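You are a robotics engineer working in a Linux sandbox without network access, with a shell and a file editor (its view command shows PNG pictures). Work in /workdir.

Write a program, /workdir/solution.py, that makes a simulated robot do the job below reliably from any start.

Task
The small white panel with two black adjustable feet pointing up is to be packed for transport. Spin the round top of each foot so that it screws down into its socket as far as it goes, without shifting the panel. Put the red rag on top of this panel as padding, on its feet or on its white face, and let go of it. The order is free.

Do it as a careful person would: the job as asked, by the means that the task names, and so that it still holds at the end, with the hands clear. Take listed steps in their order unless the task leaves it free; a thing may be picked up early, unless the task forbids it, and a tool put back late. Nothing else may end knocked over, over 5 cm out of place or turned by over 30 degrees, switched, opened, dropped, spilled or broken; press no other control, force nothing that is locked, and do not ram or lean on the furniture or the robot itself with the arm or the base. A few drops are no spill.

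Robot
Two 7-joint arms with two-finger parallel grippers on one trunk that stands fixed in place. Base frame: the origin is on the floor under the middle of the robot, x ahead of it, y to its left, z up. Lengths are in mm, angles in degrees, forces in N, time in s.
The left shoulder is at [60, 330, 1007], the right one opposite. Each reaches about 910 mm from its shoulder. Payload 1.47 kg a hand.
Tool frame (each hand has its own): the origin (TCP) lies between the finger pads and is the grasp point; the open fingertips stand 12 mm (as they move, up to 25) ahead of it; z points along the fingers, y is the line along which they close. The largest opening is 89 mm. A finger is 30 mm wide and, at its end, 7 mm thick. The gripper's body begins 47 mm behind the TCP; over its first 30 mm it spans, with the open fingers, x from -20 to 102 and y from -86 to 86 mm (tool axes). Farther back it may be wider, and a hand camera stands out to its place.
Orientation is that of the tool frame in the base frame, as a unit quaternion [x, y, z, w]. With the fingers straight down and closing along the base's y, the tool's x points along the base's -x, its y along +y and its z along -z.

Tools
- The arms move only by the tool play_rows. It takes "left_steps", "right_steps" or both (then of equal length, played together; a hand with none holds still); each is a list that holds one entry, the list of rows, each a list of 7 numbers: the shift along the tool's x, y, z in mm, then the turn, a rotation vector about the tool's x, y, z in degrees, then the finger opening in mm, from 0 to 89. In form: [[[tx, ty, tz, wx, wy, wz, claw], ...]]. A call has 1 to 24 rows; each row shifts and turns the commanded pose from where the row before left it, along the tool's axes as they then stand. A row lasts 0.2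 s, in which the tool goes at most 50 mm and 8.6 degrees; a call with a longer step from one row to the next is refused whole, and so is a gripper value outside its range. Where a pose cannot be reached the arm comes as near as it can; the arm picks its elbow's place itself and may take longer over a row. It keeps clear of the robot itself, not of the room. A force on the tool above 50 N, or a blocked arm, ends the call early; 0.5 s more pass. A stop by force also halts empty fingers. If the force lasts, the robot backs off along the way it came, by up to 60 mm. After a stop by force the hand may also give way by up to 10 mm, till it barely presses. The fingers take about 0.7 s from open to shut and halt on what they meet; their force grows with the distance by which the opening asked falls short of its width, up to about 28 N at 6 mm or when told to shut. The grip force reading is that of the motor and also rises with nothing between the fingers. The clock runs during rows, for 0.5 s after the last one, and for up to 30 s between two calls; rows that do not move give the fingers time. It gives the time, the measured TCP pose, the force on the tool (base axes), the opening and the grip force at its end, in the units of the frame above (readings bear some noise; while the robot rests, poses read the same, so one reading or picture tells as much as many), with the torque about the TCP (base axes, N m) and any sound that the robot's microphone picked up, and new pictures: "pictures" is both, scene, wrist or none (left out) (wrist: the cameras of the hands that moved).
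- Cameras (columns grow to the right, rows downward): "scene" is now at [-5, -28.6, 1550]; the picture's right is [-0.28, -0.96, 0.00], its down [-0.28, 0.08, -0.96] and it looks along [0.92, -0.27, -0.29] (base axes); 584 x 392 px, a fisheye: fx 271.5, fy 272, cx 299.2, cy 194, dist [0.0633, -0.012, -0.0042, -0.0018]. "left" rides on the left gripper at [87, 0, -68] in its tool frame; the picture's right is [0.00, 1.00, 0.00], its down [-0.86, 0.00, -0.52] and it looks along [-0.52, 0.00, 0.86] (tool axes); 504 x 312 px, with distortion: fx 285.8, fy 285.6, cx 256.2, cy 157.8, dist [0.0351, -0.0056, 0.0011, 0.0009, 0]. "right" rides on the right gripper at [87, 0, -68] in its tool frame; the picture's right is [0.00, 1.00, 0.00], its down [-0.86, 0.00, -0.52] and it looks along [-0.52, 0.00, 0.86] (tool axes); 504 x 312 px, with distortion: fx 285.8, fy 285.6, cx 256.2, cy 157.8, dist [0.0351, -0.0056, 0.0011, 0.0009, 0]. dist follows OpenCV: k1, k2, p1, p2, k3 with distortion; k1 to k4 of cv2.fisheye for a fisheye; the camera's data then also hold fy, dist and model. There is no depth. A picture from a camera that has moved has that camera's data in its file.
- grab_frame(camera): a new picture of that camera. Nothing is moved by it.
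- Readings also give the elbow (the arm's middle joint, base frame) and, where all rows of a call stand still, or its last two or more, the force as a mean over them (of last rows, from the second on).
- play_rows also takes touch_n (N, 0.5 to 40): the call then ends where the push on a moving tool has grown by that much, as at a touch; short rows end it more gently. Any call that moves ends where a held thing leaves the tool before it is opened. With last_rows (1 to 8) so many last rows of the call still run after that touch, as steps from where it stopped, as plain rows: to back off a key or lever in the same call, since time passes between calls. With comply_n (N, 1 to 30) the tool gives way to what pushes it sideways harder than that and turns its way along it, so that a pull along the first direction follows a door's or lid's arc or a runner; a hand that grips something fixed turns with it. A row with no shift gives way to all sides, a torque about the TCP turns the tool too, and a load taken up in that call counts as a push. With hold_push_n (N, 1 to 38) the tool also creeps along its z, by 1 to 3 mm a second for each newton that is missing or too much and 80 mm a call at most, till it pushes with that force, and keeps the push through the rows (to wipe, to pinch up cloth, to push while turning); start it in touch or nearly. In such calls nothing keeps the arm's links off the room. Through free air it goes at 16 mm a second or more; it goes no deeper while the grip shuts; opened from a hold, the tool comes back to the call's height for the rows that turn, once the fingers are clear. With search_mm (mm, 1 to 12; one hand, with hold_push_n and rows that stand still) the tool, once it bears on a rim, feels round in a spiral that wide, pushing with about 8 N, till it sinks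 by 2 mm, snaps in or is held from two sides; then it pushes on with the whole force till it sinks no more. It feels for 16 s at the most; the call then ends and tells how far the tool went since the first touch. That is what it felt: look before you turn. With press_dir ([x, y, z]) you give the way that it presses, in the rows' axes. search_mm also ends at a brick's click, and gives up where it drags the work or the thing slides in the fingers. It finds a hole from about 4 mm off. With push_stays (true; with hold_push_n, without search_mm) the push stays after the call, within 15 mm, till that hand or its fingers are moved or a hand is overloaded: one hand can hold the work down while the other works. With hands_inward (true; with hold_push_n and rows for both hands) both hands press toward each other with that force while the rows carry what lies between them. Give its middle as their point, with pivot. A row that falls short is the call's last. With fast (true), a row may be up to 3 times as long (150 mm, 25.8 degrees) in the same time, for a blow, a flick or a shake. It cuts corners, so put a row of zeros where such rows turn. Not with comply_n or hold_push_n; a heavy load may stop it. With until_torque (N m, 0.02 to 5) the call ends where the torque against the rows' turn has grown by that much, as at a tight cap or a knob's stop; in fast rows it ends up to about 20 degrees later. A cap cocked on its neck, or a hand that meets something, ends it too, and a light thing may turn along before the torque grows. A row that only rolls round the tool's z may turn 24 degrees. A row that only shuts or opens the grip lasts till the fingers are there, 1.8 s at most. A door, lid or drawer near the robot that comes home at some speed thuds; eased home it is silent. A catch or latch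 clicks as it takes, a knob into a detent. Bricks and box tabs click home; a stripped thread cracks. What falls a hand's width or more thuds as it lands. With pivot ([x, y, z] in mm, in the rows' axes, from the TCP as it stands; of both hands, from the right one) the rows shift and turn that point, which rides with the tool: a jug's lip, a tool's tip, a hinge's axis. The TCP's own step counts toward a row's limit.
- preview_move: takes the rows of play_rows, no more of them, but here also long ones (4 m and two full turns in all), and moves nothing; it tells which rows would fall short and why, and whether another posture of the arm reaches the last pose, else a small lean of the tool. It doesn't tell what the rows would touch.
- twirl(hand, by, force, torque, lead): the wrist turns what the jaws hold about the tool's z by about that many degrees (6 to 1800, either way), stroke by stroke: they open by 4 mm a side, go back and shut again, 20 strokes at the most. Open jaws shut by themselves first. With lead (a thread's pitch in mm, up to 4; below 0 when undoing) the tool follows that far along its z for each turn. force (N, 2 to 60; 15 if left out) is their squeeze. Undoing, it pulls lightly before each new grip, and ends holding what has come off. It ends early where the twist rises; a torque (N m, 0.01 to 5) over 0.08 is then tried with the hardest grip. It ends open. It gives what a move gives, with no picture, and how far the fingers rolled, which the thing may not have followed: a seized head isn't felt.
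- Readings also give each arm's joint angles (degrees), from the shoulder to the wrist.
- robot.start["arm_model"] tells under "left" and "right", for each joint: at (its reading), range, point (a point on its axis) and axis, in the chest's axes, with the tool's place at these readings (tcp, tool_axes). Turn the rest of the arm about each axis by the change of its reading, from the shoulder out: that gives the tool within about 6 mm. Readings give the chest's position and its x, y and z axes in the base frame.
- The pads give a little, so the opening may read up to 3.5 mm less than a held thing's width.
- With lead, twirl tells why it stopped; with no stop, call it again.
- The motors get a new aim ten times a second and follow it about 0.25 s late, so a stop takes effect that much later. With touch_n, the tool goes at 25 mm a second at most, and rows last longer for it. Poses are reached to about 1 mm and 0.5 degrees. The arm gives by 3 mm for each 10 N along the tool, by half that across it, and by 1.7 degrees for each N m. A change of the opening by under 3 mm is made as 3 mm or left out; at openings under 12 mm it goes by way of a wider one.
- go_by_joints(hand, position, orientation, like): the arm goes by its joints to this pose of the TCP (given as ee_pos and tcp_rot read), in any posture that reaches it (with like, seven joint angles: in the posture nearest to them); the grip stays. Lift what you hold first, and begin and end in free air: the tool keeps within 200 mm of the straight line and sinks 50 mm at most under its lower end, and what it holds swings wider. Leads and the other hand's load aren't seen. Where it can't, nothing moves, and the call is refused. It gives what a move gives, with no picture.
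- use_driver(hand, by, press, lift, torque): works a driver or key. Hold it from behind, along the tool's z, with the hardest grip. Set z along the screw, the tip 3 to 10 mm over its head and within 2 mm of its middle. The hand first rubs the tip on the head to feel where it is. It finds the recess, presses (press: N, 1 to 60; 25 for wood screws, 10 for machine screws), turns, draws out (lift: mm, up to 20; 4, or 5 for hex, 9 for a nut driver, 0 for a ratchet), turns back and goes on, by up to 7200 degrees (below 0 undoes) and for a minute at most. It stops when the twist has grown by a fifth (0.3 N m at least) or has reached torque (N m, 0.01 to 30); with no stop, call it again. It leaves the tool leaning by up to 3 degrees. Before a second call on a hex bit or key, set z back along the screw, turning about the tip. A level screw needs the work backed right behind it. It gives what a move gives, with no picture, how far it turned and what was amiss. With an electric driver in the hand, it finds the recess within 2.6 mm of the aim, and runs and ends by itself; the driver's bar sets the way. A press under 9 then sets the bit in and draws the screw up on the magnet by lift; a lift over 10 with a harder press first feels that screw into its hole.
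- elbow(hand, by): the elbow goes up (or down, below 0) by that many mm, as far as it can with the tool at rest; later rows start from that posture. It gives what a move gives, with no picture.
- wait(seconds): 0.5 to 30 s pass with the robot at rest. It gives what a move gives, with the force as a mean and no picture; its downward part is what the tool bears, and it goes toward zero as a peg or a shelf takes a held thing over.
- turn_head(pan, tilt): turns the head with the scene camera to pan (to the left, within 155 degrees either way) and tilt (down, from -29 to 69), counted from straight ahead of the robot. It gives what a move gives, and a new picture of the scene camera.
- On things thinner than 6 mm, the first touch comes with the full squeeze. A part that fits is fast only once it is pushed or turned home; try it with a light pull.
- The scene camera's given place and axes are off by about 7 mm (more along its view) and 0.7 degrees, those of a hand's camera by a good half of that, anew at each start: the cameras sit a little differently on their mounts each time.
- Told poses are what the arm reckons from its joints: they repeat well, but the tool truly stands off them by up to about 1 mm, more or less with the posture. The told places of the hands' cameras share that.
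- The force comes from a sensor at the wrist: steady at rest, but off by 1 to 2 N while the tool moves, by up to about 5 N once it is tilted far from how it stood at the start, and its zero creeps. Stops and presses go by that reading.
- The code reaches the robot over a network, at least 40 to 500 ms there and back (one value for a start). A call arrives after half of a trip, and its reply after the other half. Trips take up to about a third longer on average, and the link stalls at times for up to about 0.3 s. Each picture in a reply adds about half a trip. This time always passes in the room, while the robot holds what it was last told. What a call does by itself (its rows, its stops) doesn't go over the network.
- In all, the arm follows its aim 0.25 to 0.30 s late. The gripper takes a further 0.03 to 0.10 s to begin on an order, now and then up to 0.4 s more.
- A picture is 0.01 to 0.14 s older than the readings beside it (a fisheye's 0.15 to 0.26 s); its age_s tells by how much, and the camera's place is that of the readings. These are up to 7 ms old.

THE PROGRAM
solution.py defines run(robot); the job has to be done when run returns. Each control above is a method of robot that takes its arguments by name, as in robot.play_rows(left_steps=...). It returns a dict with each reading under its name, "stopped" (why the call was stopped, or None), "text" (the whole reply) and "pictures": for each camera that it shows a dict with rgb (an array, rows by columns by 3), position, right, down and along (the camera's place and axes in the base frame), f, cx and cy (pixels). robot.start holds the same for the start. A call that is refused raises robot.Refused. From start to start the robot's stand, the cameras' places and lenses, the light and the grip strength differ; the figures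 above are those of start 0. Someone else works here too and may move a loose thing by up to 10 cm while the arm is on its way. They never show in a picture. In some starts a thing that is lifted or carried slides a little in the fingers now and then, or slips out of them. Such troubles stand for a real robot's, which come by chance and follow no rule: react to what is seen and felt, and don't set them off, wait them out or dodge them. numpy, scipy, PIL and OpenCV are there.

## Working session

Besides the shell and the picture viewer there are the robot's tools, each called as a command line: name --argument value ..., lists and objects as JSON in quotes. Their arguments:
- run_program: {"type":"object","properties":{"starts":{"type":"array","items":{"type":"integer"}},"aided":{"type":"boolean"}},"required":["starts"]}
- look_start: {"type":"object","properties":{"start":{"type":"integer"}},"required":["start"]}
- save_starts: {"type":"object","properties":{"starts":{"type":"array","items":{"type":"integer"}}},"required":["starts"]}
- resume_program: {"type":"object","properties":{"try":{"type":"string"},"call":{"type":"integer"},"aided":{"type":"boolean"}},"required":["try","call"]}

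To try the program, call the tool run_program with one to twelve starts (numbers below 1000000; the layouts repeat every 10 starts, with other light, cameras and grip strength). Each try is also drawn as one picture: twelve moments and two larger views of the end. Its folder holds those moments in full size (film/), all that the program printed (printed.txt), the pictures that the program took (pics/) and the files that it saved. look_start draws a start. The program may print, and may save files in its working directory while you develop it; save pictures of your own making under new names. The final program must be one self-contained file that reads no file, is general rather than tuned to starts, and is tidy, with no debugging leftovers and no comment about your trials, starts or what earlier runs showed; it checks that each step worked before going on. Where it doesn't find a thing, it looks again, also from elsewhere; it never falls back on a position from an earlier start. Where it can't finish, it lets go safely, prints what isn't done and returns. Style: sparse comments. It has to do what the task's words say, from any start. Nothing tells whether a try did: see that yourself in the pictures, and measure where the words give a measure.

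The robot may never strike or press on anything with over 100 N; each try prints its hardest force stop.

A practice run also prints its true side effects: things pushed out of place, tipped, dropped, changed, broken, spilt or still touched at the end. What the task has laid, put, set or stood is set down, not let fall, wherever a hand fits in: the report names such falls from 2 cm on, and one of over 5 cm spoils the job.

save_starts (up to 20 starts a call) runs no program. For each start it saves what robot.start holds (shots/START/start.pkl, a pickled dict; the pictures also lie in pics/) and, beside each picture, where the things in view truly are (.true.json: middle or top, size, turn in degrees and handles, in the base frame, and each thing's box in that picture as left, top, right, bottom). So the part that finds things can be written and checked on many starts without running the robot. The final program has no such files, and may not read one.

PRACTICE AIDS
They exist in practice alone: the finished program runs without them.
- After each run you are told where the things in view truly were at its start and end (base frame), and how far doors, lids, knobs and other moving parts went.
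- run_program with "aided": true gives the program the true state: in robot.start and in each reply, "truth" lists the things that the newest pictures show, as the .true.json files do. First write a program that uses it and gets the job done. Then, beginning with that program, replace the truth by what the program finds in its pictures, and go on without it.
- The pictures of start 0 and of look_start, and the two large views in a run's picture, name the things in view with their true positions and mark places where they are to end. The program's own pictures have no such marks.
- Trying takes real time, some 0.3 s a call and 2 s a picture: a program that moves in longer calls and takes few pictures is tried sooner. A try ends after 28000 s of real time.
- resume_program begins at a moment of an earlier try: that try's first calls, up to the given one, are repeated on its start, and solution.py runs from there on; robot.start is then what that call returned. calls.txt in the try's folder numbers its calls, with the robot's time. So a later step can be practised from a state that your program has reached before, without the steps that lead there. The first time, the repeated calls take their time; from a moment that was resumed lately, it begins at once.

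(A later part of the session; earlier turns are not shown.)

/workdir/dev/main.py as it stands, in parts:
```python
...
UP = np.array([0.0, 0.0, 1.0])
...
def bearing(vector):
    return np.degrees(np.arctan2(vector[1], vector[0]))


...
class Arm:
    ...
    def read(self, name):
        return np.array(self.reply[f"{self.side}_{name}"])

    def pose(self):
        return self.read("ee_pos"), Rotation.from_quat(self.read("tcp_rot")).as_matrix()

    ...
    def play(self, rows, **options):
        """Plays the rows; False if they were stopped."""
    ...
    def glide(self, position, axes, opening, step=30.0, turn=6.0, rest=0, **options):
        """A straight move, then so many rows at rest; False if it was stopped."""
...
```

View /workdir/runs/007_start1/film.png

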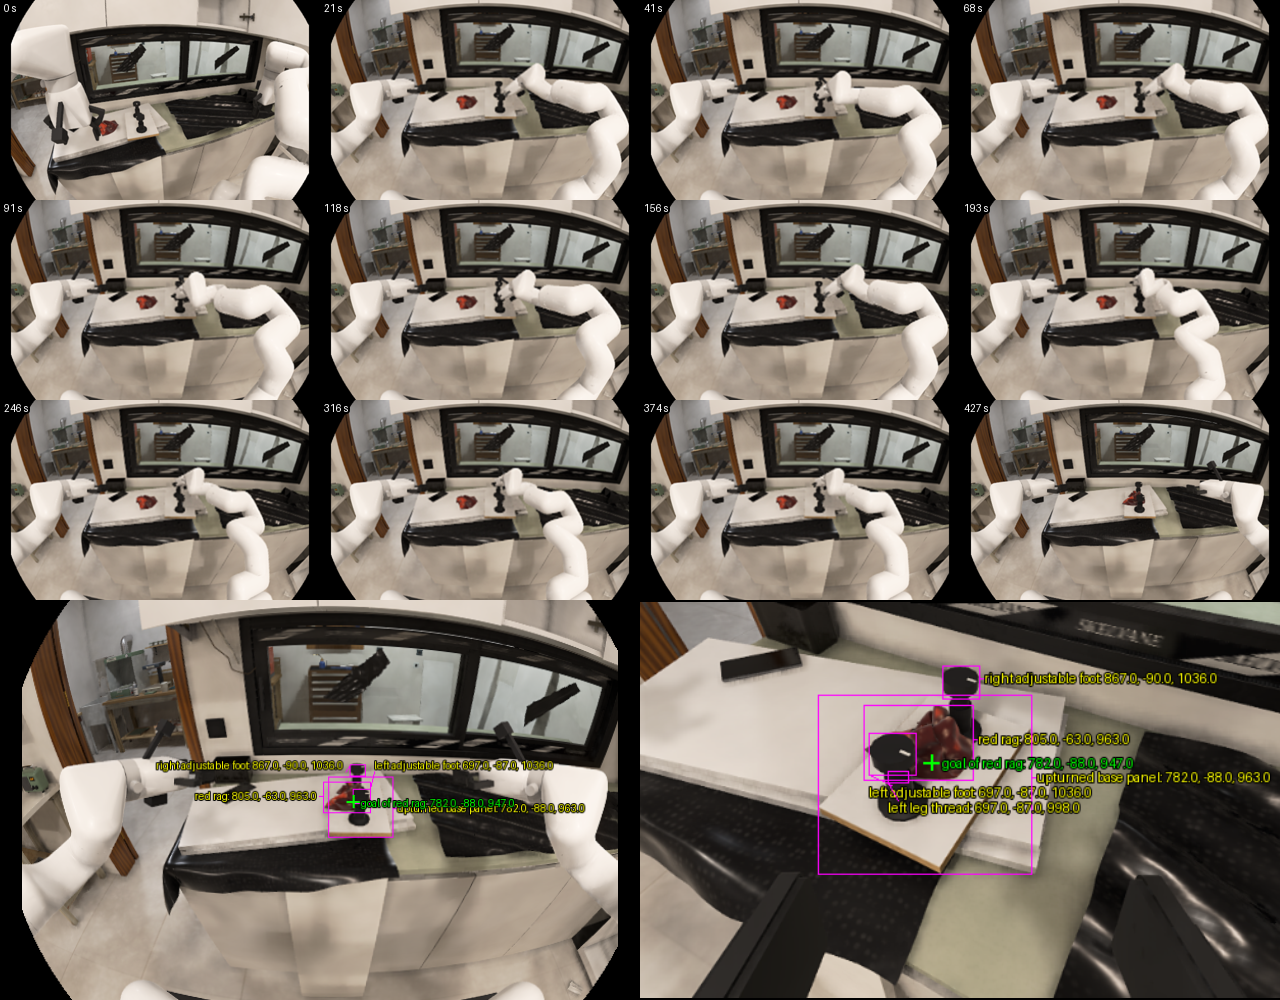

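```bash
cd /workdir; ls runs/007_start1 runs/007_start1/pics | head -60; grep -v '^        ' runs/007_start1/log.txt | cut -c1-230 | head -70
```

```text
runs/007_start1:
calls.txt
film
film.png
log.txt
pics
printed.txt
solution.py

runs/007_start1/pics:
000_left.json
000_left.png
000_right.json
000_right.png
000_scene.json
000_scene.png
004_scene.json
004_scene.png
005_right.json
005_right.png
006_left.json
006_left.png
008_right.json
008_right.png
011_right.json
011_right.png
013_right.json
013_right.png
016_right.json
016_right.png
035_right.json
035_right.png
052_right.json
052_right.png
067_right.json
067_right.png
077_right.json
077_right.png
080_right.json
080_right.png
082_right.json
082_right.png
085_right.json
085_right.png
087_right.json
087_right.png
100_right.json
100_right.png
112_right.json
112_right.png
127_right.json
127_right.png
140_right.json
140_right.png
152_right.json
152_right.png
163_right.json
163_right.png
174_right.json
174_right.png
1 t4.3 as_main>_run_code>screw_down>locate_feet>outlooks>park>swing go_by_joints r [479.6, -299.5, 1249.3] y27.2 p21.2 F[-0.1, -0.4, -0.3] T[0.05, -0.03, 0.05] w88.8 J[20, -49, -16, 142, 30, 24, -46]
2 t7.0 as_main>_run_code>screw_down>locate_feet>outlooks>park>swing go_by_joints l [479.7, 299.8, 1249.6] y-27.2 p21.1 F[-0.7, 0.2, -0.1] T[0.01, -0.05, 0.05] w88.8 J[20, -49, -16, 142, 31, 24, -47]
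3 t8.3 run_module_as_main>_run_code>screw_down>locate_feet>outlooks turn_head r [479.7, -299.9, 1249.6] y27.1 p21.2 F[0.4, -0.5, -0.5] T[0.07, -0.04, 0.1] w88.8 J[20, -49, -16, 142, 30, 24, -46]
4 tNone le_as_main>_run_code>screw_down>locate_feet>outlooks>picture grab_frame
5 tNone le_as_main>_run_code>screw_down>locate_feet>outlooks>picture grab_frame
6 t11.8 odule_as_main>_run_code>screw_down>screw_down>approach>swing go_by_joints r [611.4, -126.2, 1150.4] y20.1 p50.2 F[-0.1, 0.0, 0.3] T[0.0, 0.01, -0.01] w88.8 J[19, -6, 1, 111, 0, 35, 0]
7 tNone ain>_run_code>screw_down>screw_down>approach>measure>picture grab_frame
8 t14.5 e_as_main>_run_code>screw_down>screw_down>approach>look>move play_rows r [671.9, -100.5, 1076.0] y20.8 p50.0 F[-0.2, -0.1, -0.1] T[0.02, -0.03, 0.0] w88.8 J[19, 8, 1, 107, 0, 25, 0]
9 tNone run_code>screw_down>screw_down>approach>look>measure>picture grab_frame
10 t17.1 e_as_main>_run_code>screw_down>screw_down>approach>look>move play_rows r [670.8, -86.9, 1077.3] y-10.1 p49.7 F[-0.1, 0.3, 0.1] T[-0.03, -0.01, -0.03] w88.8 J[34, 13, -7, 97, -33, 41, 57]
11 tNone run_code>screw_down>screw_down>approach>look>measure>picture grab_frame
12 t21.0 e_as_main>_run_code>screw_down>screw_down>approach>look>move play_rows r [678.3, -112.1, 1076.8] y50.3 p49.6 F[0.4, -0.2, 0.1] T[0.03, 0.04, 0.04] w88.8 J[4, 12, 11, 98, 32, 40, -55]
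13 tNone run_code>screw_down>screw_down>approach>look>measure>picture grab_frame
14 t23.1 s_main>_run_code>screw_down>screw_down>stroke>take_hold>move play_rows r [695.1, -90.0, 1047.4] y50.0 p50.2 F[0.4, -0.7, -0.1] T[0.1, 0.04, 0.08] w88.8 J[6, 18, 11, 96, 30, 37, -54]
15 t24.5 s_main>_run_code>screw_down>screw_down>stroke>take_hold>move play_rows r [694.6, -90.8, 1046.3] y50.9 p49.8 F[0.2, -0.7, 0.1] T[0.08, 0.02, 0.05] w68.8 J[6, 18, 12, 96, 32, 37, -55]
16 t26.0 s_main>_run_code>screw_down>screw_down>stroke>take_hold>move play_rows r [694.9, -90.2, 1046.3] y50.4 p49.7 F[0.3, -0.6, 0.0] T[0.09, 0.03, 0.06] w68.8 J[6, 18, 12, 96, 31, 36, -54]
17 t28.0 ule_as_main>_run_code>screw_down>screw_down>stroke>take_hold play_rows r [695.2, -90.3, 1047.2] y50.0 p50.3 F[0.9, 0.0, 0.5] T[0.06, 0.04, 0.04] w53.6 J[6, 18, 11, 96, 30, 36, -54]
18 t35.3 _module_as_main>_run_code>screw_down>screw_down>stroke>twist play_rows r [695.2, -90.4, 1047.0] y37.9 p49.9 F[0.1, -0.4, -0.1] T[-0.17, -0.05, 0.07] w53.6 J[12, 15, 7, 101, 23, 28, -36]
19 t40.5 _module_as_main>_run_code>screw_down>screw_down>stroke>twist play_rows r [695.2, -90.4, 1046.7] y26.2 p49.8 F[0.2, 0.0, 0.0] T[-0.23, -0.23, 0.06] w53.6 J[21, 14, 0, 103, 10, 23, -13]
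20 t48.0 _module_as_main>_run_code>screw_down>screw_down>stroke>twist play_rows r [695.4, -90.3, 1046.5] y14.4 p50.0 F[0.1, -0.5, 0.6] T[0.02, 0.08, 0.05] w53.6 J[30, 15, -10, 103, -6, 23, 12]
21 t53.7 _module_as_main>_run_code>screw_down>screw_down>stroke>twist play_rows r [695.5, -90.3, 1046.3] y2.0 p50.0 F[-0.8, 0.1, -0.2] T[0.01, -0.1, -0.01] w53.6 J[38, 16, -18, 101, -19, 28, 35]
22 t62.7 _module_as_main>_run_code>screw_down>screw_down>stroke>twist play_rows r [695.4, -90.3, 1046.1] y-9.1 p50.0 F[0.6, 0.0, 0.0] T[0.04, -0.06, 0.08] w53.6 J[44, 18, -22, 96, -26, 35, 52]
23 t64.8 _run_module_as_main>_run_code>screw_down>screw_down>grip play_rows r [694.6, -90.0, 1046.4] y-9.4 p50.2 F[-0.4, 0.4, 0.4] T[-0.03, 0.0, -0.02] w88.8 J[44, 18, -22, 96, -26, 36, 52]
24 t68.4 run_module_as_main>_run_code>screw_down>screw_down>look>move play_rows r [679.4, -110.0, 1077.6] y50.5 p49.6 F[0.2, -0.6, -0.4] T[0.11, -0.01, 0.05] w88.8 J[10, 12, 5, 98, 34, 41, -56]
25 tNone as_main>_run_code>screw_down>screw_down>look>measure>picture grab_frame
26 t70.5 s_main>_run_code>screw_down>screw_down>stroke>take_hold>move play_rows r [693.9, -90.5, 1045.3] y50.5 p50.3 F[0.3, -0.7, -0.1] T[0.1, 0.02, 0.07] w88.8 J[11, 17, 6, 96, 33, 37, -56]
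27 t71.9 s_main>_run_code>screw_down>screw_down>stroke>take_hold>move play_rows r [695.1, -90.6, 1044.9] y50.5 p50.3 F[0.4, -0.5, -0.2] T[0.08, 0.02, 0.07] w68.8 J[11, 18, 6, 96, 33, 38, -56]
28 t73.4 s_main>_run_code>screw_down>screw_down>stroke>take_hold>move play_rows r [695.0, -89.8, 1045.0] y50.0 p49.6 F[0.2, -0.6, 0.1] T[0.07, 0.03, 0.06] w68.8 J[11, 17, 6, 96, 34, 36, -56]
29 t75.7 ule_as_main>_run_code>screw_down>screw_down>stroke>take_hold play_rows r [695.3, -90.0, 1045.5] y49.9 p49.7 F[1.6, -0.6, 0.9] T[0.1, 0.08, 0.09] w53.6 J[11, 17, 6, 96, 34, 36, -56]
30 t80.9 _module_as_main>_run_code>screw_down>screw_down>stroke>twist play_rows r [694.9, -90.1, 1045.3] y38.0 p49.7 F[3.5, -0.1, 1.0] T[0.07, 0.01, 0.08] w53.6 J[17, 15, 2, 101, 26, 28, -39]
31 t86.2 _module_as_main>_run_code>screw_down>screw_down>stroke>twist play_rows r [695.1, -90.1, 1045.0] y26.0 p50.0 F[0.3, -1.1, 0.2] T[0.06, 0.02, 0.07] w53.6 J[25, 14, -5, 103, 12, 23, -15]
32 t91.2 _module_as_main>_run_code>screw_down>screw_down>stroke>twist play_rows r [695.1, -90.1, 1044.7] y14.4 p50.0 F[0.1, -1.6, 0.1] T[0.35, -0.02, 0.07] w53.6 J[35, 15, -14, 104, -3, 22, 10]
33 t96.1 _module_as_main>_run_code>screw_down>screw_down>stroke>twist play_rows r [694.9, -90.3, 1044.3] y2.0 p50.0 F[-0.1, -1.4, -0.1] T[0.34, -0.03, 0.07] w53.6 J[44, 16, -23, 101, -16, 27, 33]
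34 t101.1 _module_as_main>_run_code>screw_down>screw_down>stroke>twist play_rows r [694.8, -90.1, 1044.1] y-9.3 p50.0 F[-1.3, -1.0, 0.1] T[0.31, -0.01, 0.03] w53.6 J[52, 20, -31, 97, -21, 34, 49]
35 t102.4 _run_module_as_main>_run_code>screw_down>screw_down>grip play_rows r [694.8, -89.9, 1045.1] y-9.3 p50.0 F[-0.2, -0.4, 0.3] T[0.05, 0.01, 0.05] w88.8 J[52, 20, -31, 97, -21, 34, 49]
36 t105.8 run_module_as_main>_run_code>screw_down>screw_down>look>move play_rows r [677.9, -109.4, 1075.7] y50.0 p50.0 F[0.0, -0.7, -0.3] T[0.11, -0.02, 0.04] w88.8 J[17, 12, -3, 98, 35, 41, -57]
37 tNone as_main>_run_code>screw_down>screw_down>look>measure>picture grab_frame
38 t108.0 s_main>_run_code>screw_down>screw_down>stroke>take_hold>move play_rows r [693.8, -89.7, 1043.4] y50.0 p50.0 F[0.6, -1.0, 0.0] T[0.12, 0.06, 0.11] w88.8 J[18, 17, -2, 96, 36, 38, -58]
39 t109.4 s_main>_run_code>screw_down>screw_down>stroke>take_hold>move play_rows r [693.8, -89.8, 1043.5] y50.6 p50.4 F[0.0, -0.5, 0.3] T[0.05, 0.0, 0.04] w68.8 J[18, 18, -2, 96, 36, 38, -57]
40 t111.7 ule_as_main>_run_code>screw_down>screw_down>stroke>take_hold play_rows r [694.1, -90.0, 1043.8] y50.3 p50.3 F[0.2, -0.4, 0.4] T[0.08, -0.03, 0.05] w53.2 J[18, 18, -2, 96, 36, 38, -57]
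41 t117.5 _module_as_main>_run_code>screw_down>screw_down>stroke>twist play_rows r [694.0, -90.0, 1043.6] y38.7 p50.2 F[0.6, -1.1, 0.2] T[0.14, -0.02, 0.09] w53.2 J[23, 15, -5, 100, 29, 29, -41]
42 t122.6 _module_as_main>_run_code>screw_down>screw_down>stroke>twist play_rows r [693.9, -90.0, 1043.3] y27.0 p49.8 F[0.9, -0.9, 0.2] T[0.07, 0.0, 0.04] w53.2 J[31, 15, -11, 104, 17, 23, -19]
43 t127.4 _module_as_main>_run_code>screw_down>screw_down>stroke>twist play_rows r [693.8, -89.8, 1043.1] y15.1 p49.7 F[0.5, -1.7, 0.3] T[0.37, 0.03, 0.05] w53.2 J[41, 15, -21, 104, 2, 22, 6]
44 t133.1 _module_as_main>_run_code>screw_down>screw_down>stroke>twist play_rows r [693.7, -89.6, 1042.9] y2.7 p49.9 F[-0.9, -0.6, -1.3] T[0.36, -0.03, 0.06] w53.2 J[50, 17, -30, 102, -11, 26, 30]
45 t138.7 _module_as_main>_run_code>screw_down>screw_down>stroke>twist play_rows r [694.1, -89.4, 1043.3] y-9.5 p50.0 F[-0.5, -0.5, -2.1] T[0.33, 0.03, 0.08] w53.2 J[59, 21, -40, 97, -15, 33, 46]
46 t140.8 _run_module_as_main>_run_code>screw_down>screw_down>grip play_rows r [694.1, -89.7, 1043.8] y-10.1 p50.0 F[-0.1, -0.4, 0.4] T[0.06, 0.01, 0.04] w88.8 J[60, 22, -40, 97, -16, 34, 46]
47 t144.2 run_module_as_main>_run_code>screw_down>screw_down>look>move play_rows r [677.1, -108.8, 1074.3] y50.4 p50.2 F[0.3, -0.8, 0.1] T[0.1, 0.03, 0.07] w88.8 J[23, 12, -9, 98, 37, 42, -58]
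48 tNone as_main>_run_code>screw_down>screw_down>look>measure>picture grab_frame
49 t146.3 s_main>_run_code>screw_down>screw_down>stroke>take_hold>move play_rows r [693.9, -88.9, 1041.1] y50.4 p50.2 F[0.1, -0.9, -0.5] T[0.15, -0.03, 0.07] w88.8 J[23, 18, -8, 96, 39, 39, -59]
50 t147.7 s_main>_run_code>screw_down>screw_down>stroke>take_hold>move play_rows r [693.6, -89.2, 1042.0] y50.2 p49.6 F[0.3, -0.9, -0.4] T[0.14, 0.0, 0.07] w68.8 J[23, 17, -8, 96, 40, 38, -60]
51 t149.8 ule_as_main>_run_code>screw_down>screw_down>stroke>take_hold play_rows r [694.2, -89.6, 1042.6] y50.2 p49.6 F[0.7, -0.5, 0.6] T[0.08, 0.01, 0.03] w53.2 J[23, 18, -8, 96, 40, 38, -60]
52 t151.4 _module_as_main>_run_code>screw_down>screw_down>stroke>twist play_rows r [694.2, -89.6, 1042.6] y48.0 p49.7 F[0.9, -0.7, 1.0] T[0.08, 0.01, 0.08] w53.2 J[24, 17, -8, 97, 39, 36, -57] STOP stopped in row 6 (right hand): t
53 t152.7 _module_as_main>_run_code>screw_down>screw_down>stroke>twist play_rows r [694.2, -89.6, 1042.6] y47.7 p49.6 F[0.6, -1.3, 0.4] T[0.14, 0.03, 0.12] w53.2 J[24, 17, -8, 97, 39, 36, -57] STOP stopped in row 4 (right hand): t
54 t154.0 _run_module_as_main>_run_code>screw_down>screw_down>grip play_rows r [694.2, -89.6, 1042.6] y47.7 p49.6 F[0.0, -0.9, -0.1] T[0.11, 0.0, 0.06] w88.8 J[24, 17, -8, 97, 39, 36, -57]
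55 t155.6 run_module_as_main>_run_code>screw_down>screw_down>look>move play_rows r [677.0, -108.8, 1072.3] y50.4 p49.7 F[0.1, -1.0, -0.1] T[0.12, 0.01, 0.07] w88.8 J[22, 12, -8, 98, 38, 42, -59]
56 tNone as_main>_run_code>screw_down>screw_down>look>measure>picture grab_frame
57 t158.3 _run_module_as_main>_run_code>screw_down>screw_down>withdraw play_rows r [648.3, -143.6, 1195.0] y50.3 p49.6 F[0.1, -0.6, -0.8] T[0.14, -0.04, 0.04] w88.8 J[20, 5, -10, 88, 31, 58, -51]
58 t160.2 odule_as_main>_run_code>screw_down>screw_down>approach>swing go_by_joints r [764.2, -126.0, 1121.3] y16.1 p37.9 F[-0.2, -0.4, -0.1] T[0.05, -0.03, 0.05] w88.8 J[17, 19, -1, 93, 0, 16, 0]
59 tNone ain>_run_code>screw_down>screw_down>approach>measure>picture grab_frame
60 t162.6 e_as_main>_run_code>screw_down>screw_down>approach>look>move play_rows r [834.0, -101.6, 1074.0] y16.1 p37.9 F[-0.1, -0.5, 0.1] T[0.04, 0.0, 0.06] w88.8 J[17, 37, -1, 73, 0, 18, 0]
61 tNone run_code>screw_down>screw_down>approach>look>measure>picture grab_frame
62 t164.9 e_as_main>_run_code>screw_down>screw_down>approach>look>move play_rows r [832.5, -89.3, 1075.1] y-3.4 p38.5 F[0.1, -0.4, -0.2] T[0.04, -0.02, 0.05] w88.8 J[36, 42, -25, 66, -10, 28, 34]
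63 tNone run_code>screw_down>screw_down>approach>look>measure>picture grab_frame
64 t167.7 e_as_main>_run_code>screw_down>screw_down>approach>look>move play_rows r [838.0, -109.9, 1073.6] y36.0 p37.8 F[-0.3, -0.4, -0.4] T[0.07, -0.07, 0.03] w88.8 J[-3, 41, 26, 68, 10, 26, -34]
65 tNone run_code>screw_down>screw_down>approach>look>measure>picture grab_frame
66 t169.8 s_main>_run_code>screw_down>screw_down>stroke>take_hold>move play_rows r [863.6, -90.6, 1049.3] y36.2 p38.2 F[0.1, -1.1, 0.0] T[0.11, 0.0, 0.12] w88.8 J[2, 50, 23, 56, 7, 28, -32]
67 t171.3 s_main>_run_code>screw_down>screw_down>stroke>take_hold>move play_rows r [863.6, -90.7, 1049.3] y36.1 p38.1 F[0.1, -1.1, 0.0] T[0.12, 0.0, 0.11] w68.8 J[2, 50, 23, 56, 7, 28, -32]
68 t173.6 ule_as_main>_run_code>screw_down>screw_down>stroke>take_hold play_rows r [863.5, -90.8, 1049.4] y35.8 p38.2 F[-0.1, -0.9, -0.5] T[0.13, -0.03, 0.08] w53.6 J[2, 50, 23, 56, 7, 28, -32]
69 t180.8 _module_as_main>_run_code>screw_down>screw_down>stroke>twist play_rows r [863.5, -90.7, 1049.2] y22.7 p38.0 F[-3.1, -1.2, -0.1] T[0.06, 0.0, 0.08] w53.6 J[12, 46, 8, 61, 3, 21, -11]
70 t187.1 _module_as_main>_run_code>screw_down>screw_down>stroke>twist play_rows r [863.5, -90.5, 1049.0] y9.9 p37.9 F[-0.8, -1.1, -0.3] T[0.07, -0.04, 0.06] w53.6 J[23, 47, -10, 61, -2, 21, 11]
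```

```bash
cd /workdir; grep -v '^        ' runs/007_start1/log.txt | sed -E 's/ [a-z_>]*_run_code>/ /; s/screw_down>//g' | cut -c1-200 | tail -n +71 | grep -v tNone | awk 'NR>52 || /twist/' | cut -c1-175; echo; grep -E '^[0-9]|panel' runs/007_start1/log.txt | grep -B1 panel | grep -v '^--' | cut -c1-60 | paste - - | awk '{print $1,$(NF-3),$(NF-2),$(NF-1),$NF}' | tr '\n' ';'
```

```text
71 t188.4 stroke>twist play_rows r [863.8, -90.5, 1048.9] y7.9 p38.1 F[-1.3, -0.9, -0.2] T[0.05, 0.0, 0.1] w53.6 J[24, 47, -12, 61, -2, 22, 14] STOP stopped in row 3 (right ha
72 t193.2 stroke>twist play_rows r [863.7, -90.4, 1048.9] y5.4 p38.0 F[0.1, -0.7, 1.1] T[0.05, 0.07, 0.07] w53.6 J[27, 48, -16, 60, -3, 23, 19]
73 t197.7 stroke>twist play_rows r [863.7, -90.2, 1048.8] y-3.9 p38.0 F[0.3, -0.5, 0.7] T[0.03, -0.06, 0.05] w53.6 J[32, 51, -25, 55, -6, 29, 32]
81 t214.3 stroke>twist play_rows r [863.8, -90.5, 1047.6] y22.8 p37.8 F[0.6, -0.7, -0.2] T[0.05, 0.02, 0.13] w53.6 J[12, 46, 8, 62, 4, 20, -12]
82 t220.2 stroke>twist play_rows r [863.8, -90.3, 1047.4] y9.6 p38.0 F[-0.9, -1.1, -0.1] T[0.1, -0.06, 0.12] w53.6 J[24, 47, -11, 61, -1, 21, 12]
83 t226.2 stroke>twist play_rows r [864.5, -91.0, 1047.8] y-3.9 p38.2 F[1.8, -1.0, -0.1] T[0.31, -0.02, 0.06] w53.2 J[32, 51, -25, 55, -6, 29, 32]
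91 t246.0 stroke>twist play_rows r [864.9, -91.0, 1046.3] y23.4 p38.1 F[2.0, -1.8, 0.7] T[0.39, 0.31, 0.12] w53.2 J[11, 47, 8, 61, 4, 21, -12]
92 t251.2 stroke>twist play_rows r [864.8, -90.9, 1046.1] y9.7 p38.0 F[1.9, -1.2, 1.1] T[0.31, 0.31, 0.04] w53.2 J[24, 47, -11, 61, -1, 21, 11]
93 t252.8 stroke>twist play_rows r [864.9, -90.9, 1046.1] y7.9 p37.9 F[0.8, -1.5, 0.2] T[0.14, -0.03, 0.07] w53.2 J[25, 48, -13, 60, -1, 22, 14] STOP stopped in row 4 (right h
94 t256.6 stroke>twist play_rows r [864.8, -90.8, 1046.0] y5.2 p37.9 F[0.1, -1.2, -0.5] T[0.06, -0.06, 0.08] w53.2 J[27, 48, -16, 60, -2, 22, 19]
95 t262.1 stroke>twist play_rows r [864.8, -90.7, 1045.9] y-3.6 p38.0 F[-0.8, -1.8, 0.0] T[0.35, 0.0, 0.09] w53.2 J[33, 52, -26, 55, -5, 28, 32]
104 t282.3 stroke>twist play_rows r [865.9, -90.2, 1045.5] y22.7 p38.2 F[0.8, -1.6, 0.1] T[0.08, 0.08, 0.13] w53.2 J[12, 47, 7, 60, 4, 21, -12]
105 t287.3 stroke>twist play_rows r [866.0, -89.9, 1045.8] y9.6 p37.8 F[-0.1, -1.4, -0.3] T[0.07, 0.01, 0.14] w53.2 J[24, 48, -11, 60, 0, 21, 11]
106 t295.4 stroke>twist play_rows r [865.7, -90.0, 1046.0] y-3.9 p37.7 F[0.4, -0.9, 0.1] T[0.07, -0.03, 0.09] w53.2 J[33, 52, -26, 55, -5, 28, 32]
113 t307.9 stroke>twist play_rows r [866.6, -90.2, 1045.6] y34.2 p38.1 F[1.4, -1.5, -0.2] T[0.13, 0.04, 0.19] w53.6 J[4, 50, 20, 56, 8, 27, -30] STOP stopped in row 4 (right h
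114 t311.8 stroke>twist play_rows r [866.6, -90.2, 1045.5] y31.5 p38.1 F[0.8, -1.5, -0.1] T[0.12, 0.05, 0.17] w53.6 J[5, 50, 17, 57, 8, 25, -26]
115 t316.4 stroke>twist play_rows r [866.5, -90.2, 1045.4] y19.5 p38.0 F[1.5, -1.1, 0.9] T[0.11, 0.25, 0.13] w53.6 J[15, 47, 2, 61, 3, 20, -6]
116 t323.4 stroke>twist play_rows r [866.6, -90.1, 1045.2] y7.8 p38.0 F[-0.1, -1.6, 0.0] T[0.09, -0.01, 0.13] w53.6 J[25, 48, -13, 60, -1, 22, 14]
117 t328.9 stroke>twist play_rows r [866.6, -89.9, 1045.0] y-3.5 p38.0 F[-1.7, -1.3, 0.1] T[0.05, -0.01, 0.08] w53.6 J[32, 52, -26, 54, -4, 29, 32]
124 t344.3 stroke>twist play_rows r [866.5, -90.3, 1043.4] y23.1 p38.2 F[1.2, -0.8, 0.1] T[-0.21, 0.04, 0.14] w53.6 J[12, 48, 7, 60, 4, 21, -12]
125 t351.9 stroke>twist play_rows r [866.5, -90.3, 1043.2] y9.5 p38.0 F[0.6, -0.6, 0.2] T[-0.23, -0.01, 0.1] w53.6 J[24, 48, -11, 60, 0, 21, 11]
126 t358.0 stroke>twist play_rows r [866.6, -90.2, 1043.0] y-3.7 p38.2 F[-1.4, -0.5, 0.1] T[-0.22, -0.05, 0.09] w53.6 J[32, 52, -26, 54, -4, 28, 32]
128 t362.9 look>move play_rows r [840.5, -108.2, 1067.7] y35.7 p37.7 F[0.5, -1.1, 0.1] T[0.12, 0.06, 0.16] w88.8 J[-2, 42, 25, 68, 11, 25, -35]
130 t364.9 stroke>take_hold>move play_rows r [866.9, -90.6, 1041.3] y36.0 p38.0 F[0.0, -1.5, -0.2] T[0.16, -0.02, 0.15] w88.8 J[3, 52, 22, 55, 8, 28, -33]
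131 t366.4 stroke>take_hold>move play_rows r [866.7, -90.3, 1042.9] y36.5 p37.8 F[0.3, -1.1, -0.4] T[0.14, -0.02, 0.13] w68.8 J[2, 52, 22, 55, 9, 28, -33]
132 t368.4 stroke>take_hold play_rows r [866.8, -90.4, 1043.1] y36.4 p37.9 F[0.4, -1.3, -0.1] T[0.14, 0.01, 0.16] w53.2 J[2, 52, 22, 55, 9, 28, -33]
133 t374.3 stroke>twist play_rows r [866.8, -90.4, 1042.9] y23.4 p37.9 F[-0.2, -2.1, 0.2] T[0.39, 0.03, 0.16] w53.2 J[11, 48, 8, 60, 5, 21, -13]
134 t379.3 stroke>twist play_rows r [866.8, -90.2, 1042.7] y10.0 p38.1 F[-0.6, -2.2, 0.4] T[0.62, 0.05, 0.1] w53.2 J[23, 48, -10, 60, 0, 21, 11]
135 t381.3 stroke>twist play_rows r [866.7, -90.0, 1042.5] y7.0 p38.0 F[-0.1, -1.2, 0.1] T[0.1, 0.03, 0.1] w53.2 J[26, 48, -14, 60, -1, 22, 16] STOP stopped in row 7 (right ha
136 t382.7 stroke>twist play_rows r [866.8, -90.0, 1042.6] y6.7 p37.9 F[0.5, -1.0, 0.0] T[0.08, 0.03, 0.09] w53.2 J[26, 48, -15, 60, -2, 22, 16] STOP stopped in row 4 (right h
137 t384.0 grip play_rows r [866.8, -90.0, 1042.6] y6.7 p37.9 F[0.4, -0.6, 0.0] T[0.06, 0.03, 0.08] w88.8 J[26, 48, -15, 60, -2, 22, 16]
138 t386.2 look>move play_rows r [841.3, -108.5, 1066.9] y36.1 p37.9 F[0.5, -1.0, 0.0] T[0.09, 0.04, 0.13] w88.8 J[-2, 42, 25, 67, 11, 26, -35]
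140 t389.0 withdraw play_rows r [796.2, -142.2, 1179.9] y36.1 p37.9 F[0.2, -1.1, 0.3] T[0.1, 0.04, 0.13] w88.8 J[-8, 29, 26, 70, 13, 37, -33]
141 t391.4 lay_rag>locate_rag>outlooks>park>swing go_by_joints r [479.9, -299.9, 1249.6] y26.9 p20.8 F[0.5, -0.7, 0.1] T[0.04, 0.05, 0.13] w88.8 J[20, -49, -16, 142, 31, 24, -
142 t392.3 lay_rag>locate_rag>outlooks>park>swing>move play_rows l [479.7, 299.9, 1249.6] y-27.1 p20.9 F[-0.6, 0.2, -0.1] T[0.0, -0.02, 0.05] w88.8 J[20, -49, -16, 142, 31, 24
143 t393.6 lay_rag>locate_rag>outlooks turn_head r [479.9, -299.9, 1249.7] y26.9 p20.9 F[0.4, -0.8, -0.2] T[0.07, 0.0, 0.14] w88.8 J[20, -49, -16, 142, 31, 24, -47]
146 t397.1 lay_rag>move_rag>pinch_rag>swing go_by_joints l [718.7, 140.6, 1118.1] y-16.2 p58.1 F[-0.5, 0.1, -0.3] T[-0.03, -0.05, 0.02] w88.8 J[16, 18, 1, 82, 0, 48, 0]
148 t398.3 lay_rag>move_rag>pinch_rag>move play_rows l [744.7, 155.3, 1117.6] y-14.3 p58.0 F[-0.3, 0.2, -0.4] T[-0.03, -0.05, 0.02] w88.8 J[14, 23, 0, 75, 0, 50, 0]
150 t400.5 lay_rag>move_rag>pinch_rag>move play_rows l [795.0, 143.3, 1001.8] y-14.3 p57.9 F[-0.5, -0.1, -0.5] T[0.01, -0.06, 0.04] w88.8 J[14, 36, 0, 74, 0, 38, 0]
152 t403.9 lay_rag>move_rag>pinch_rag play_rows l [794.7, 143.3, 948.8] y-14.1 p57.8 F[-0.6, -0.2, 1.1] T[0.06, -0.05, 0.04] w88.8 J[14, 38, 0, 79, 0, 31, 0] STOP stopped in r
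153 t407.6 lay_rag>move_rag>pinch_rag play_rows l [788.8, 143.7, 958.8] y-13.9 p58.0 F[-0.6, 0.2, 2.2] T[-0.01, -0.05, 0.02] w7.5 J[14, 36, 0, 80, 0, 31, 1]
154 t409.6 lay_rag>move_rag play_rows l [788.3, 145.0, 1048.8] y-13.9 p58.0 F[-0.5, 0.0, -0.8] T[-0.02, -0.08, 0.02] w7.5 J[14, 33, 0, 70, 0, 44, 0]
156 t413.3 lay_rag>move_rag>carry_rag play_rows l [795.2, -47.6, 1050.5] y-56.9 p35.9 F[-0.4, 0.4, -0.3] T[-0.04, -0.01, 0.11] w7.5 J[6, 51, 32, 58, 14, 32, -49]
157 t414.2 lay_rag>move_rag>carry_rag>move play_rows l [793.5, -47.9, 1050.5] y-57.3 p35.7 F[-0.7, -0.1, -0.3] T[0.0, -0.03, 0.17] w7.5 J[6, 51, 32, 58, 14, 32, -49]
158 t417.3 lay_rag>move_rag play_rows l [794.5, -47.2, 993.4] y-57.2 p36.2 F[-0.8, -0.1, 0.0] T[0.02, -0.03, 0.18] w7.5 J[4, 53, 34, 63, 15, 26, -53]
159 t418.3 lay_rag>move_rag>withdraw>grip play_rows l [794.6, -47.0, 993.3] y-57.0 p36.2 F[-0.8, 0.2, 0.0] T[-0.01, -0.05, 0.1] w34.5 J[4, 53, 34, 63, 15, 26, -53]
160 t420.8 lay_rag>move_rag>withdraw play_rows l [764.5, 1.0, 1104.7] y-57.0 p36.2 F[-0.7, 0.0, -0.1] T[-0.01, -0.05, 0.11] w34.5 J[-4, 38, 36, 70, 18, 34, -51]
161 t421.6 lay_rag>locate_rag>outlooks>park>swing>move play_rows r [479.9, -300.0, 1249.7] y26.9 p20.9 F[0.4, -0.8, -0.1] T[0.06, 0.01, 0.14] w88.8 J[20, -49, -16, 142, 31, 24
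162 t424.2 lay_rag>locate_rag>outlooks>park>swing go_by_joints l [480.2, 300.2, 1250.0] y-26.8 p20.9 F[-0.8, -0.1, -0.2] T[0.01, -0.04, 0.1] w34.5 J[20, -49, -16, 142, 30, 24,
163 t425.6 lay_rag>locate_rag>outlooks>park>swing>move play_rows l [480.0, 300.0, 1250.0] y-27.1 p21.2 F[-0.8, 0.0, -0.3] T[-0.01, -0.05, 0.09] w88.8 J[20, -49, -16, 142, 30, 
164 t426.7 lay_rag>locate_rag>outlooks turn_head r [479.9, -300.1, 1249.9] y26.9 p20.9 F[0.2, -1.0, -0.3] T[0.08, -0.03, 0.15] w88.8 J[20, -49, -16, 142, 31, 24, -47]

1 [780.0, -90.0, 963.0] 0.0;2 [780.0, -90.0, 963.0] 0.0;3 [780.0, -90.0, 963.0] 0.0;4 [780.0, -90.0, 963.0] 0.0;5 [780.0, -90.0, 963.0] 0.0;6 [780.0, -90.0, 963.0] 0.0;7 [780.0, -90.0, 963.0] 0.0;8 [780.0, -90.0, 963.0] 0.0;9 [780.0, -90.0, 963.0] 0.0;10 [780.0, -90.0, 963.0] 0.0;11 [780.0, -90.0, 963.0] 0.0;12 [780.0, -90.0, 963.0] 0.0;13 [780.0, -90.0, 963.0] 0.0;14 [780.0, -90.0, 963.0] 0.0;15 [780.0, -90.0, 963.0] 0.0;16 [780.0, -90.0, 963.0] 0.0;17 [780.0, -90.0, 963.0] 0.0;18 [780.0, -90.0, 963.0] 0.0;19 [780.0, -90.0, 963.0] 0.0;20 [780.0, -90.0, 963.0] 0.0;21 [780.0, -90.0, 963.0] 0.0;22 [780.0, -90.0, 963.0] 0.0;23 [780.0, -90.0, 963.0] 0.0;24 [780.0, -90.0, 963.0] 0.0;25 [780.0, -90.0, 963.0] 0.0;26 [780.0, -90.0, 963.0] 0.0;27 [780.0, -90.0, 963.0] 0.0;28 [780.0, -90.0, 963.0] 0.0;29 [779.0, -90.0, 963.0] 0.0;30 [779.0, -90.0, 963.0] 0.0;31 [779.0, -90.0, 963.0] 0.0;32 [779.0, -90.0, 963.0] 0.0;33 [779.0, -90.0, 963.0] 0.0;34 [779.0, -90.0, 963.0] 0.0;35 [779.0, -90.0, 963.0] 0.0;36 [779.0, -90.0, 963.0] 0.0;37 [779.0, -90.0, 963.0] 0.0;38 [779.0, -90.0, 963.0] 0.0;39 [779.0, -90.0, 963.0] 0.0;40 [779.0, -90.0, 963.0] 0.0;41 [779.0, -90.0, 963.0] 0.0;42 [779.0, -90.0, 963.0] 0.0;43 [779.0, -90.0, 963.0] 0.0;44 [779.0, -89.0, 963.0] 0.0;45 [779.0, -89.0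, 964.0] 0.0;46 [779.0, -90.0, 963.0] 0.0;47 [779.0, -90.0, 963.0] 0.0;48 [779.0, -90.0, 963.0] 0.0;49 [779.0, -90.0, 963.0] 0.0;50 [779.0, -90.0, 963.0] 0.0;51 [779.0, -89.0, 963.0] 0.0;52 [779.0, -89.0, 963.0] 0.0;53 [779.0, -89.0, 963.0] 0.0;54 [779.0, -89.0, 963.0] 0.0;55 [779.0, -89.0, 963.0] 0.0;56 [779.0, -89.0, 963.0] 0.0;57 [779.0, -89.0, 963.0] 0.0;58 [779.0, -89.0, 963.0] 0.0;59 [779.0, -89.0, 963.0] 0.0;60 [779.0, -89.0, 963.0] 0.0;61 [779.0, -89.0, 963.0] 0.0;62 [779.0, -89.0, 963.0] 0.0;63 [779.0, -89.0, 963.0] 0.0;64 [779.0, -89.0, 963.0] 0.0;65 [779.0, -89.0, 963.0] 0.0;66 [779.0, -89.0, 963.0] 0.0;67 [779.0, -89.0, 963.0] 0.0;68 [779.0, -89.0, 963.0] 0.0;69 [779.0, -89.0, 963.0] 0.0;70 [779.0, -89.0, 963.0] 0.0;71 [779.0, -89.0, 963.0] 0.0;72 [779.0, -89.0, 963.0] 0.0;73 [779.0, -89.0, 963.0] 0.0;74 [779.0, -89.0, 963.0] 0.0;75 [779.0, -89.0, 963.0] 0.0;76 [779.0, -89.0, 963.0] 0.0;77 [779.0, -89.0, 963.0] 0.0;78 [779.0, -89.0, 963.0] 0.0;79 [779.0, -89.0, 963.0] 0.0;80 [779.0, -89.0, 963.0] 0.0;81 [779.0, -89.0, 963.0] 0.0;82 [779.0, -89.0, 963.0] 0.0;83 [780.0, -90.0, 963.0] -1.0;84 [780.0, -90.0, 963.0] -1.0;85 [780.0, -90.0, 963.0] -1.0;86 [780.0, -90.0, 963.0] -1.0;87 [780.0, -90.0, 963.0] -1.0;88 [780.0, -90.0, 963.0] -1.0;89 [780.0, -90.0, 963.0] -1.0;90 [780.0, -89.0, 963.0] -1.0;91 [780.0, -89.0, 963.0] -1.0;92 [780.0, -89.0, 963.0] -1.0;93 [780.0, -89.0, 963.0] -1.0;94 [780.0, -89.0, 963.0] -1.0;95 [780.0, -89.0, 963.0] -1.0;96 [780.0, -89.0, 963.0] -1.0;97 [780.0, -89.0, 963.0] -1.0;98 [780.0, -89.0, 963.0] -1.0;99 [780.0, -89.0, 963.0] -1.0;100 [780.0, -89.0, 963.0] -1.0;101 [780.0, -89.0, 963.0] -1.0;102 [780.0, -89.0, 963.0] -1.0;103 [780.0, -89.0, 963.0] -1.0;104 [781.0, -89.0, 963.0] -1.0;105 [781.0, -89.0, 963.0] -1.0;106 [781.0, -89.0,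 964.0] -1.0;107 [781.0, -89.0, 963.0] -1.0;108 [781.0, -89.0, 963.0] -1.0;109 [781.0, -89.0, 963.0] -1.0;110 [781.0, -89.0, 963.0] -1.0;111 [781.0, -89.0, 963.0] -1.0;112 [782.0, -89.0, 963.0] -1.0;113 [782.0, -89.0, 963.0] -1.0;114 [782.0, -89.0, 963.0] -1.0;115 [781.0, -89.0, 963.0] -1.0;116 [782.0, -89.0, 963.0] -1.0;117 [782.0, -89.0, 963.0] -1.0;118 [782.0, -89.0, 963.0] -1.0;119 [782.0, -89.0, 963.0] -1.0;120 [782.0, -89.0, 963.0] -1.0;121 [782.0, -89.0, 963.0] -1.0;122 [782.0, -89.0, 963.0] -1.0;123 [782.0, -89.0, 963.0] -1.0;124 [782.0, -89.0, 963.0] -1.0;125 [782.0, -89.0, 963.0] -1.0;126 [782.0, -89.0, 963.0] -1.0;127 [782.0, -89.0, 963.0] -1.0;128 [782.0, -89.0, 963.0] -1.0;129 [782.0, -89.0, 963.0] -1.0;130 [782.0, -89.0, 963.0] -1.0;131 [782.0, -89.0, 963.0] -1.0;132 [782.0, -89.0, 963.0] -1.0;133 [782.0, -89.0, 963.0] -1.0;134 [782.0, -89.0, 963.0] -1.0;135 [782.0, -88.0, 963.0] -1.0;136 [782.0, -88.0, 963.0] -1.0;137 [782.0, -88.0, 963.0] -1.0;138 [782.0, -88.0, 963.0] -1.0;139 [782.0, -88.0, 963.0] -1.0;140 [782.0, -88.0, 963.0] -1.0;141 [782.0, -88.0, 963.0] -1.0;142 [782.0, -88.0, 963.0] -1.0;143 [782.0, -88.0, 963.0] -1.0;144 [782.0, -88.0, 963.0] -1.0;145 [782.0, -88.0, 963.0] -1.0;146 [782.0, -88.0, 963.0] -1.0;147 [782.0, -88.0, 963.0] -1.0;148 [782.0, -88.0, 963.0] -1.0;149 [782.0, -88.0, 963.0] -1.0;150 [782.0, -88.0, 963.0] -1.0;151 [782.0, -88.0, 963.0] -1.0;152 [782.0, -88.0, 963.0] -1.0;153 [782.0, -88.0, 963.0] -1.0;154 [782.0, -88.0, 963.0] -1.0;155 [782.0, -88.0, 963.0] -1.0;156 [782.0, -88.0, 963.0] -1.0;157 [782.0, -88.0, 963.0] -1.0;158 [782.0, -88.0, 963.0] -1.0;159 [782.0, -88.0, 963.0] -1.0;160 [782.0, -88.0, 963.0] -1.0;161 [782.0, -88.0, 963.0] -1.0;162 [782.0, -88.0, 963.0] -1.0;163 [782.0, -88.0, 963.0] -1.0;164 [782.0, -88.0, 963.0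] -1.0;165 [782.0, -88.0, 963.0] -1.0;166 [782.0, -88.0, 963.0] -1.0;
```

```bash
cd /workdir; ls -l --time-style=full-iso runs/007_start1 | cut -c30-; sed -n '1,4p;48,56p' runs/007_start1/calls.txt | cut -c1-200; grep STOP runs/007_start1/log.txt | sed 's/.*STOP//' 
```

```text
556 1970-01-01 00:00:00.000000000 +0000 calls.txt
096 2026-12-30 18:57:24.189048079 +0000 film
573 1970-01-01 00:00:00.000000000 +0000 film.png
748 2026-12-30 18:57:07.453047373 +0000 log.txt
096 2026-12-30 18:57:07.448480275 +0000 pics
119 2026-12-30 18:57:07.581047379 +0000 printed.txt
023 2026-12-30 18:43:14.654484265 +0000 solution.py
1 4.3 s go_by_joints
2 7.0 s go_by_joints
3 8.3 s turn_head
4 8.5 s grab_frame
48 144.3 s grab_frame
49 146.3 s play_rows
50 147.7 s play_rows
51 149.8 s play_rows
52 151.4 s play_rows
53 152.7 s play_rows
54 154.0 s play_rows
55 155.6 s play_rows
56 155.8 s grab_frame
 stopped in row 6 (right hand): the torque grew by the amount asked; th
 stopped in row 4 (right hand): the torque grew by the amount asked; th
 stopped in row 3 (right hand): the torque grew by the amount asked; th
 stopped in row 4 (right hand): the torque grew by the amount asked; th
 stopped in row 4 (right hand): the torque grew by the amount asked; th
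 stopped in row 7 (right hand): the torque grew by the amount asked; th
 stopped in row 4 (right hand): the torque grew by the amount asked; th
 stopped in row 13 (left hand): the force on the tool changed by as muc
```

```bash
cd /workdir; cat dev/main.py > solution.py; cat >> solution.py <<'EOF'

def run(robot):
    arm = Arm(robot, "right")
    def st(tag):
        p, a = arm.pose()
        tr = {t["name"][:8]: (t.get("now"), t.get("yaw")) for t in arm.reply.get("truth") or [] if "left adj" in t["name"] or "panel" in t["name"]}
        print(tag, arm.reply["time"], p, "yaw %.2f" % bearing(a[:, 2]), "F", arm.read("contact_force"), "T", arm.read("wrist_torque"), (arm.reply["stopped"] or "")[:20], tr)
    def turn(angle, per, rest=3, **kw):
        p, a = arm.pose()
        arm.glide(p, Rotation.from_rotvec(-np.radians(angle) * UP).as_matrix() @ a, 0, turn=per, rest=rest, **kw)
        st(f"turn {angle} {kw}")
    st("start")
    arm.play([[0] * 6 + [0]] * 6); st("shut")
    for extra in (0.4, 0.8, 1.2):
        turn(-5, 0.7)
        turn(5 + extra, 0.7, until_torque=0.1)
        for _ in range(2):
            arm.play([[0] * 6 + [0]] * 5); st("  rest")
        turn(3, 0.23, until_torque=0.15)
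EOF
```

```text
(no output)
```

resume_program --try "007_start1" --call 54 --aided true

```text
start 1: the program ran to its end; ended at 190 s after 16 calls; force stops 0; side effects: base foot1 is still touched; picture: runs/008_start1/film.png
truly, at the start (base frame, mm): left adjustable foot middle [695.0, -90.0, 1040.0], turned to 180.0 degrees (shut 0.0, open 720.0); right adjustable foot middle [865.0, -90.0, 1043.0], turned to 270.0 degrees (shut 0.0, open 720.0); red rag middle [804.0, 151.0, 943.0], its own corners [[809.0, 176.0, 926.0], [841.0, 113.0, 928.0], [882.0, 92.0, 926.0], [711.0, 174.0, 927.0]], 30% lying open; upturned base panel middle [780.0, -90.0, 963.0], turned 0.0 degrees
truly, at the end (base frame, mm): left adjustable foot middle [694.0, -89.0, 1036.0], turned to -0.0 degrees (shut 0.0, open 720.0); right adjustable foot middle [864.0, -90.0, 1043.0], turned to 269.9 degrees (shut 0.0, open 720.0); red rag middle [804.0, 152.0, 943.0], its own corners [[809.0, 176.0, 927.0], [841.0, 113.0, 929.0], [882.0, 92.0, 926.0], [711.0, 174.0, 927.0]], 30% lying open; upturned base panel middle [778.0, -89.0, 963.0], turned -1.0 degrees; left leg thread middle [694.0, -89.0, 998.0], slid to -0.0 (shut 0.0, open 20.0); right leg thread middle [864.0, -90.0, 1006.0], slid to 7.5 (shut 0.0, open 20.0); white door leaf middle [802.0, 133.0, 899.0], turned -79.0 degrees; white door leaf middle [815.0, 143.0, 917.0], turned -78.0 degrees; black bubble wrap middle [722.0, 256.0, 867.0], its own corners [[425.0, 557.0, 725.0], [500.0, -198.0, 882.0], [1055.0, -130.0, 888.0], [924.0, 563.0, 700.0]], 84% lying open
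truly, parts that move: left adjustable foot turns from 0 (shut) to 720 (open) degrees: 180 at the start, 0 to 180.1 on the way, -0 at the end; right adjustable foot turns from 0 (shut) to 720 (open) degrees: 270 at the start, 269.9 to 270 on the way, 269.9 at the end; left leg thread slides from 0 (shut) to 20 (open) mm: 5 at the start, -0 to 5 on the way, -0 at the end; right leg thread slides from 0 (shut) to 20 (open) mm: 7.5 at the start, 7.5 to 7.5 on the way, 7.5 at the end
 0.06]  {'left adj': (0.0, None), 'upturned': (None, 0.0)}
shut 156.3 [ 694.1  -89.3 1042.7] yaw 47.69 F [ 0.2 -0.7  0.1] T [0.08 0.04 0.06]  {'left adj': (0.1, None), 'upturned': (None, 0.0)}
turn -5 {} 159.1 [ 694.1  -89.3 1042.9] yaw 52.41 F [ 0.1 -0.2  0. ] T [0.09 0.01 0.  ]  {'left adj': (5.0, None), 'upturned': (None, 0.0)}
turn 5.4 {'until_torque': 0.1} 162.8 [ 694.1  -89.3 1042.7] yaw 47.58 F [ 0.3 -0.9  0. ] T [0.06 0.02 0.03]  {'left adj': (0.2, None), 'upturned': (None, 0.0)}
  rest 164.4 [ 694.   -89.3 1042.7] yaw 47.40 F [ 0.3 -1.   0.1] T [0.08 0.02 0.03]  {'left adj': (0.3, None), 'upturned': (None, 0.0)}
  rest 166.1 [ 694.   -89.3 1042.7] yaw 47.40 F [ 0.2 -1.1  0. ] T [0.1 0.  0. ]  {'left adj': (0.4, None), 'upturned': (None, 0.0)}
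turn 3 {'until_torque': 0.15} 167.6 [ 694.1  -89.3 1042.7] yaw 46.93 F [-0.1 -0.9  0.3] T [ 0.05 -0.01  0.04] stopped in row 5 (ri {'left adj': (0.0, None), 'upturned': (None, 0.0)}
turn -5 {} 170.5 [ 694.1  -89.3 1042.8] yaw 51.94 F [ 0.  -0.6 -0.1] T [0.13 0.   0.05]  {'left adj': (5.0, None), 'upturned': (None, 0.0)}
turn 5.8 {'until_torque': 0.1} 174.2 [ 694.1  -89.3 1042.6] yaw 46.85 F [ 0.2 -1.2 -0.5] T [ 0.15 -0.02  0.1 ] stopped in row 10 (r {'left adj': (0.0, None), 'upturned': (None, 0.0)}
  rest 175.8 [ 694.   -89.3 1042.6] yaw 46.80 F [ 0.4 -1.1 -0.3] T [0.13 0.01 0.08]  {'left adj': (0.0, None), 'upturned': (None, 0.0)}
  rest 177.5 [ 694.   -89.3 1042.6] yaw 46.80 F [ 0.4 -0.8 -0.2] T [0.1  0.01 0.05]  {'left adj': (0.1, None), 'upturned': (None, 0.0)}
turn 3 {'until_torque': 0.15} 178.8 [ 694.   -89.3 1042.6] yaw 46.59 F [ 0.5 -1.5 -0.2] T [0.16 0.03 0.12] stopped in row 4 (ri {'left adj': (0.0, None), 'upturned': (None, 0.0)}
turn -5 {} 181.6 [ 694.   -89.3 1042.7] yaw 51.52 F [ 0.1 -0.3  0. ] T [0.1  0.01 0.02]  {'left adj': (4.9, None), 'upturned': (None, 0.0)}
turn 6.2 {'until_torque': 0.1} 185.2 [ 693.9  -89.1 1042.5] yaw 46.51 F [ 0.6 -1.   0.1] T [0.06 0.04 0.07] stopped in row 9 (ri {'left adj': (0.1, None), 'upturned': (None, -1.0)}
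  rest 186.8 [ 693.9  -89.2 1042.5] yaw 46.51 F [ 0.2 -0.4 -0.1] T [ 0.09 -0.01  0.03]  {'left adj': (0.1, None), 'upturned': (None, -1.0)}
  rest 188.5 [ 693.9  -89.2 1042.5] yaw 46.51 F [ 0.1 -0.6 -0.1] T [ 0.12 -0.02  0.06]  {'left adj': (0.1, None), 'upturned': (None, -1.0)}
turn 3 {'until_torque': 0.15} 189.8 [ 694.   -89.1 1042.6] yaw 46.15 F [ 0.2 -0.6  0. ] T [0.09 0.   0.06] stopped in row 4 (ri {'left adj': (-0.0, None), 'upturned': (None, -1.0)}
```

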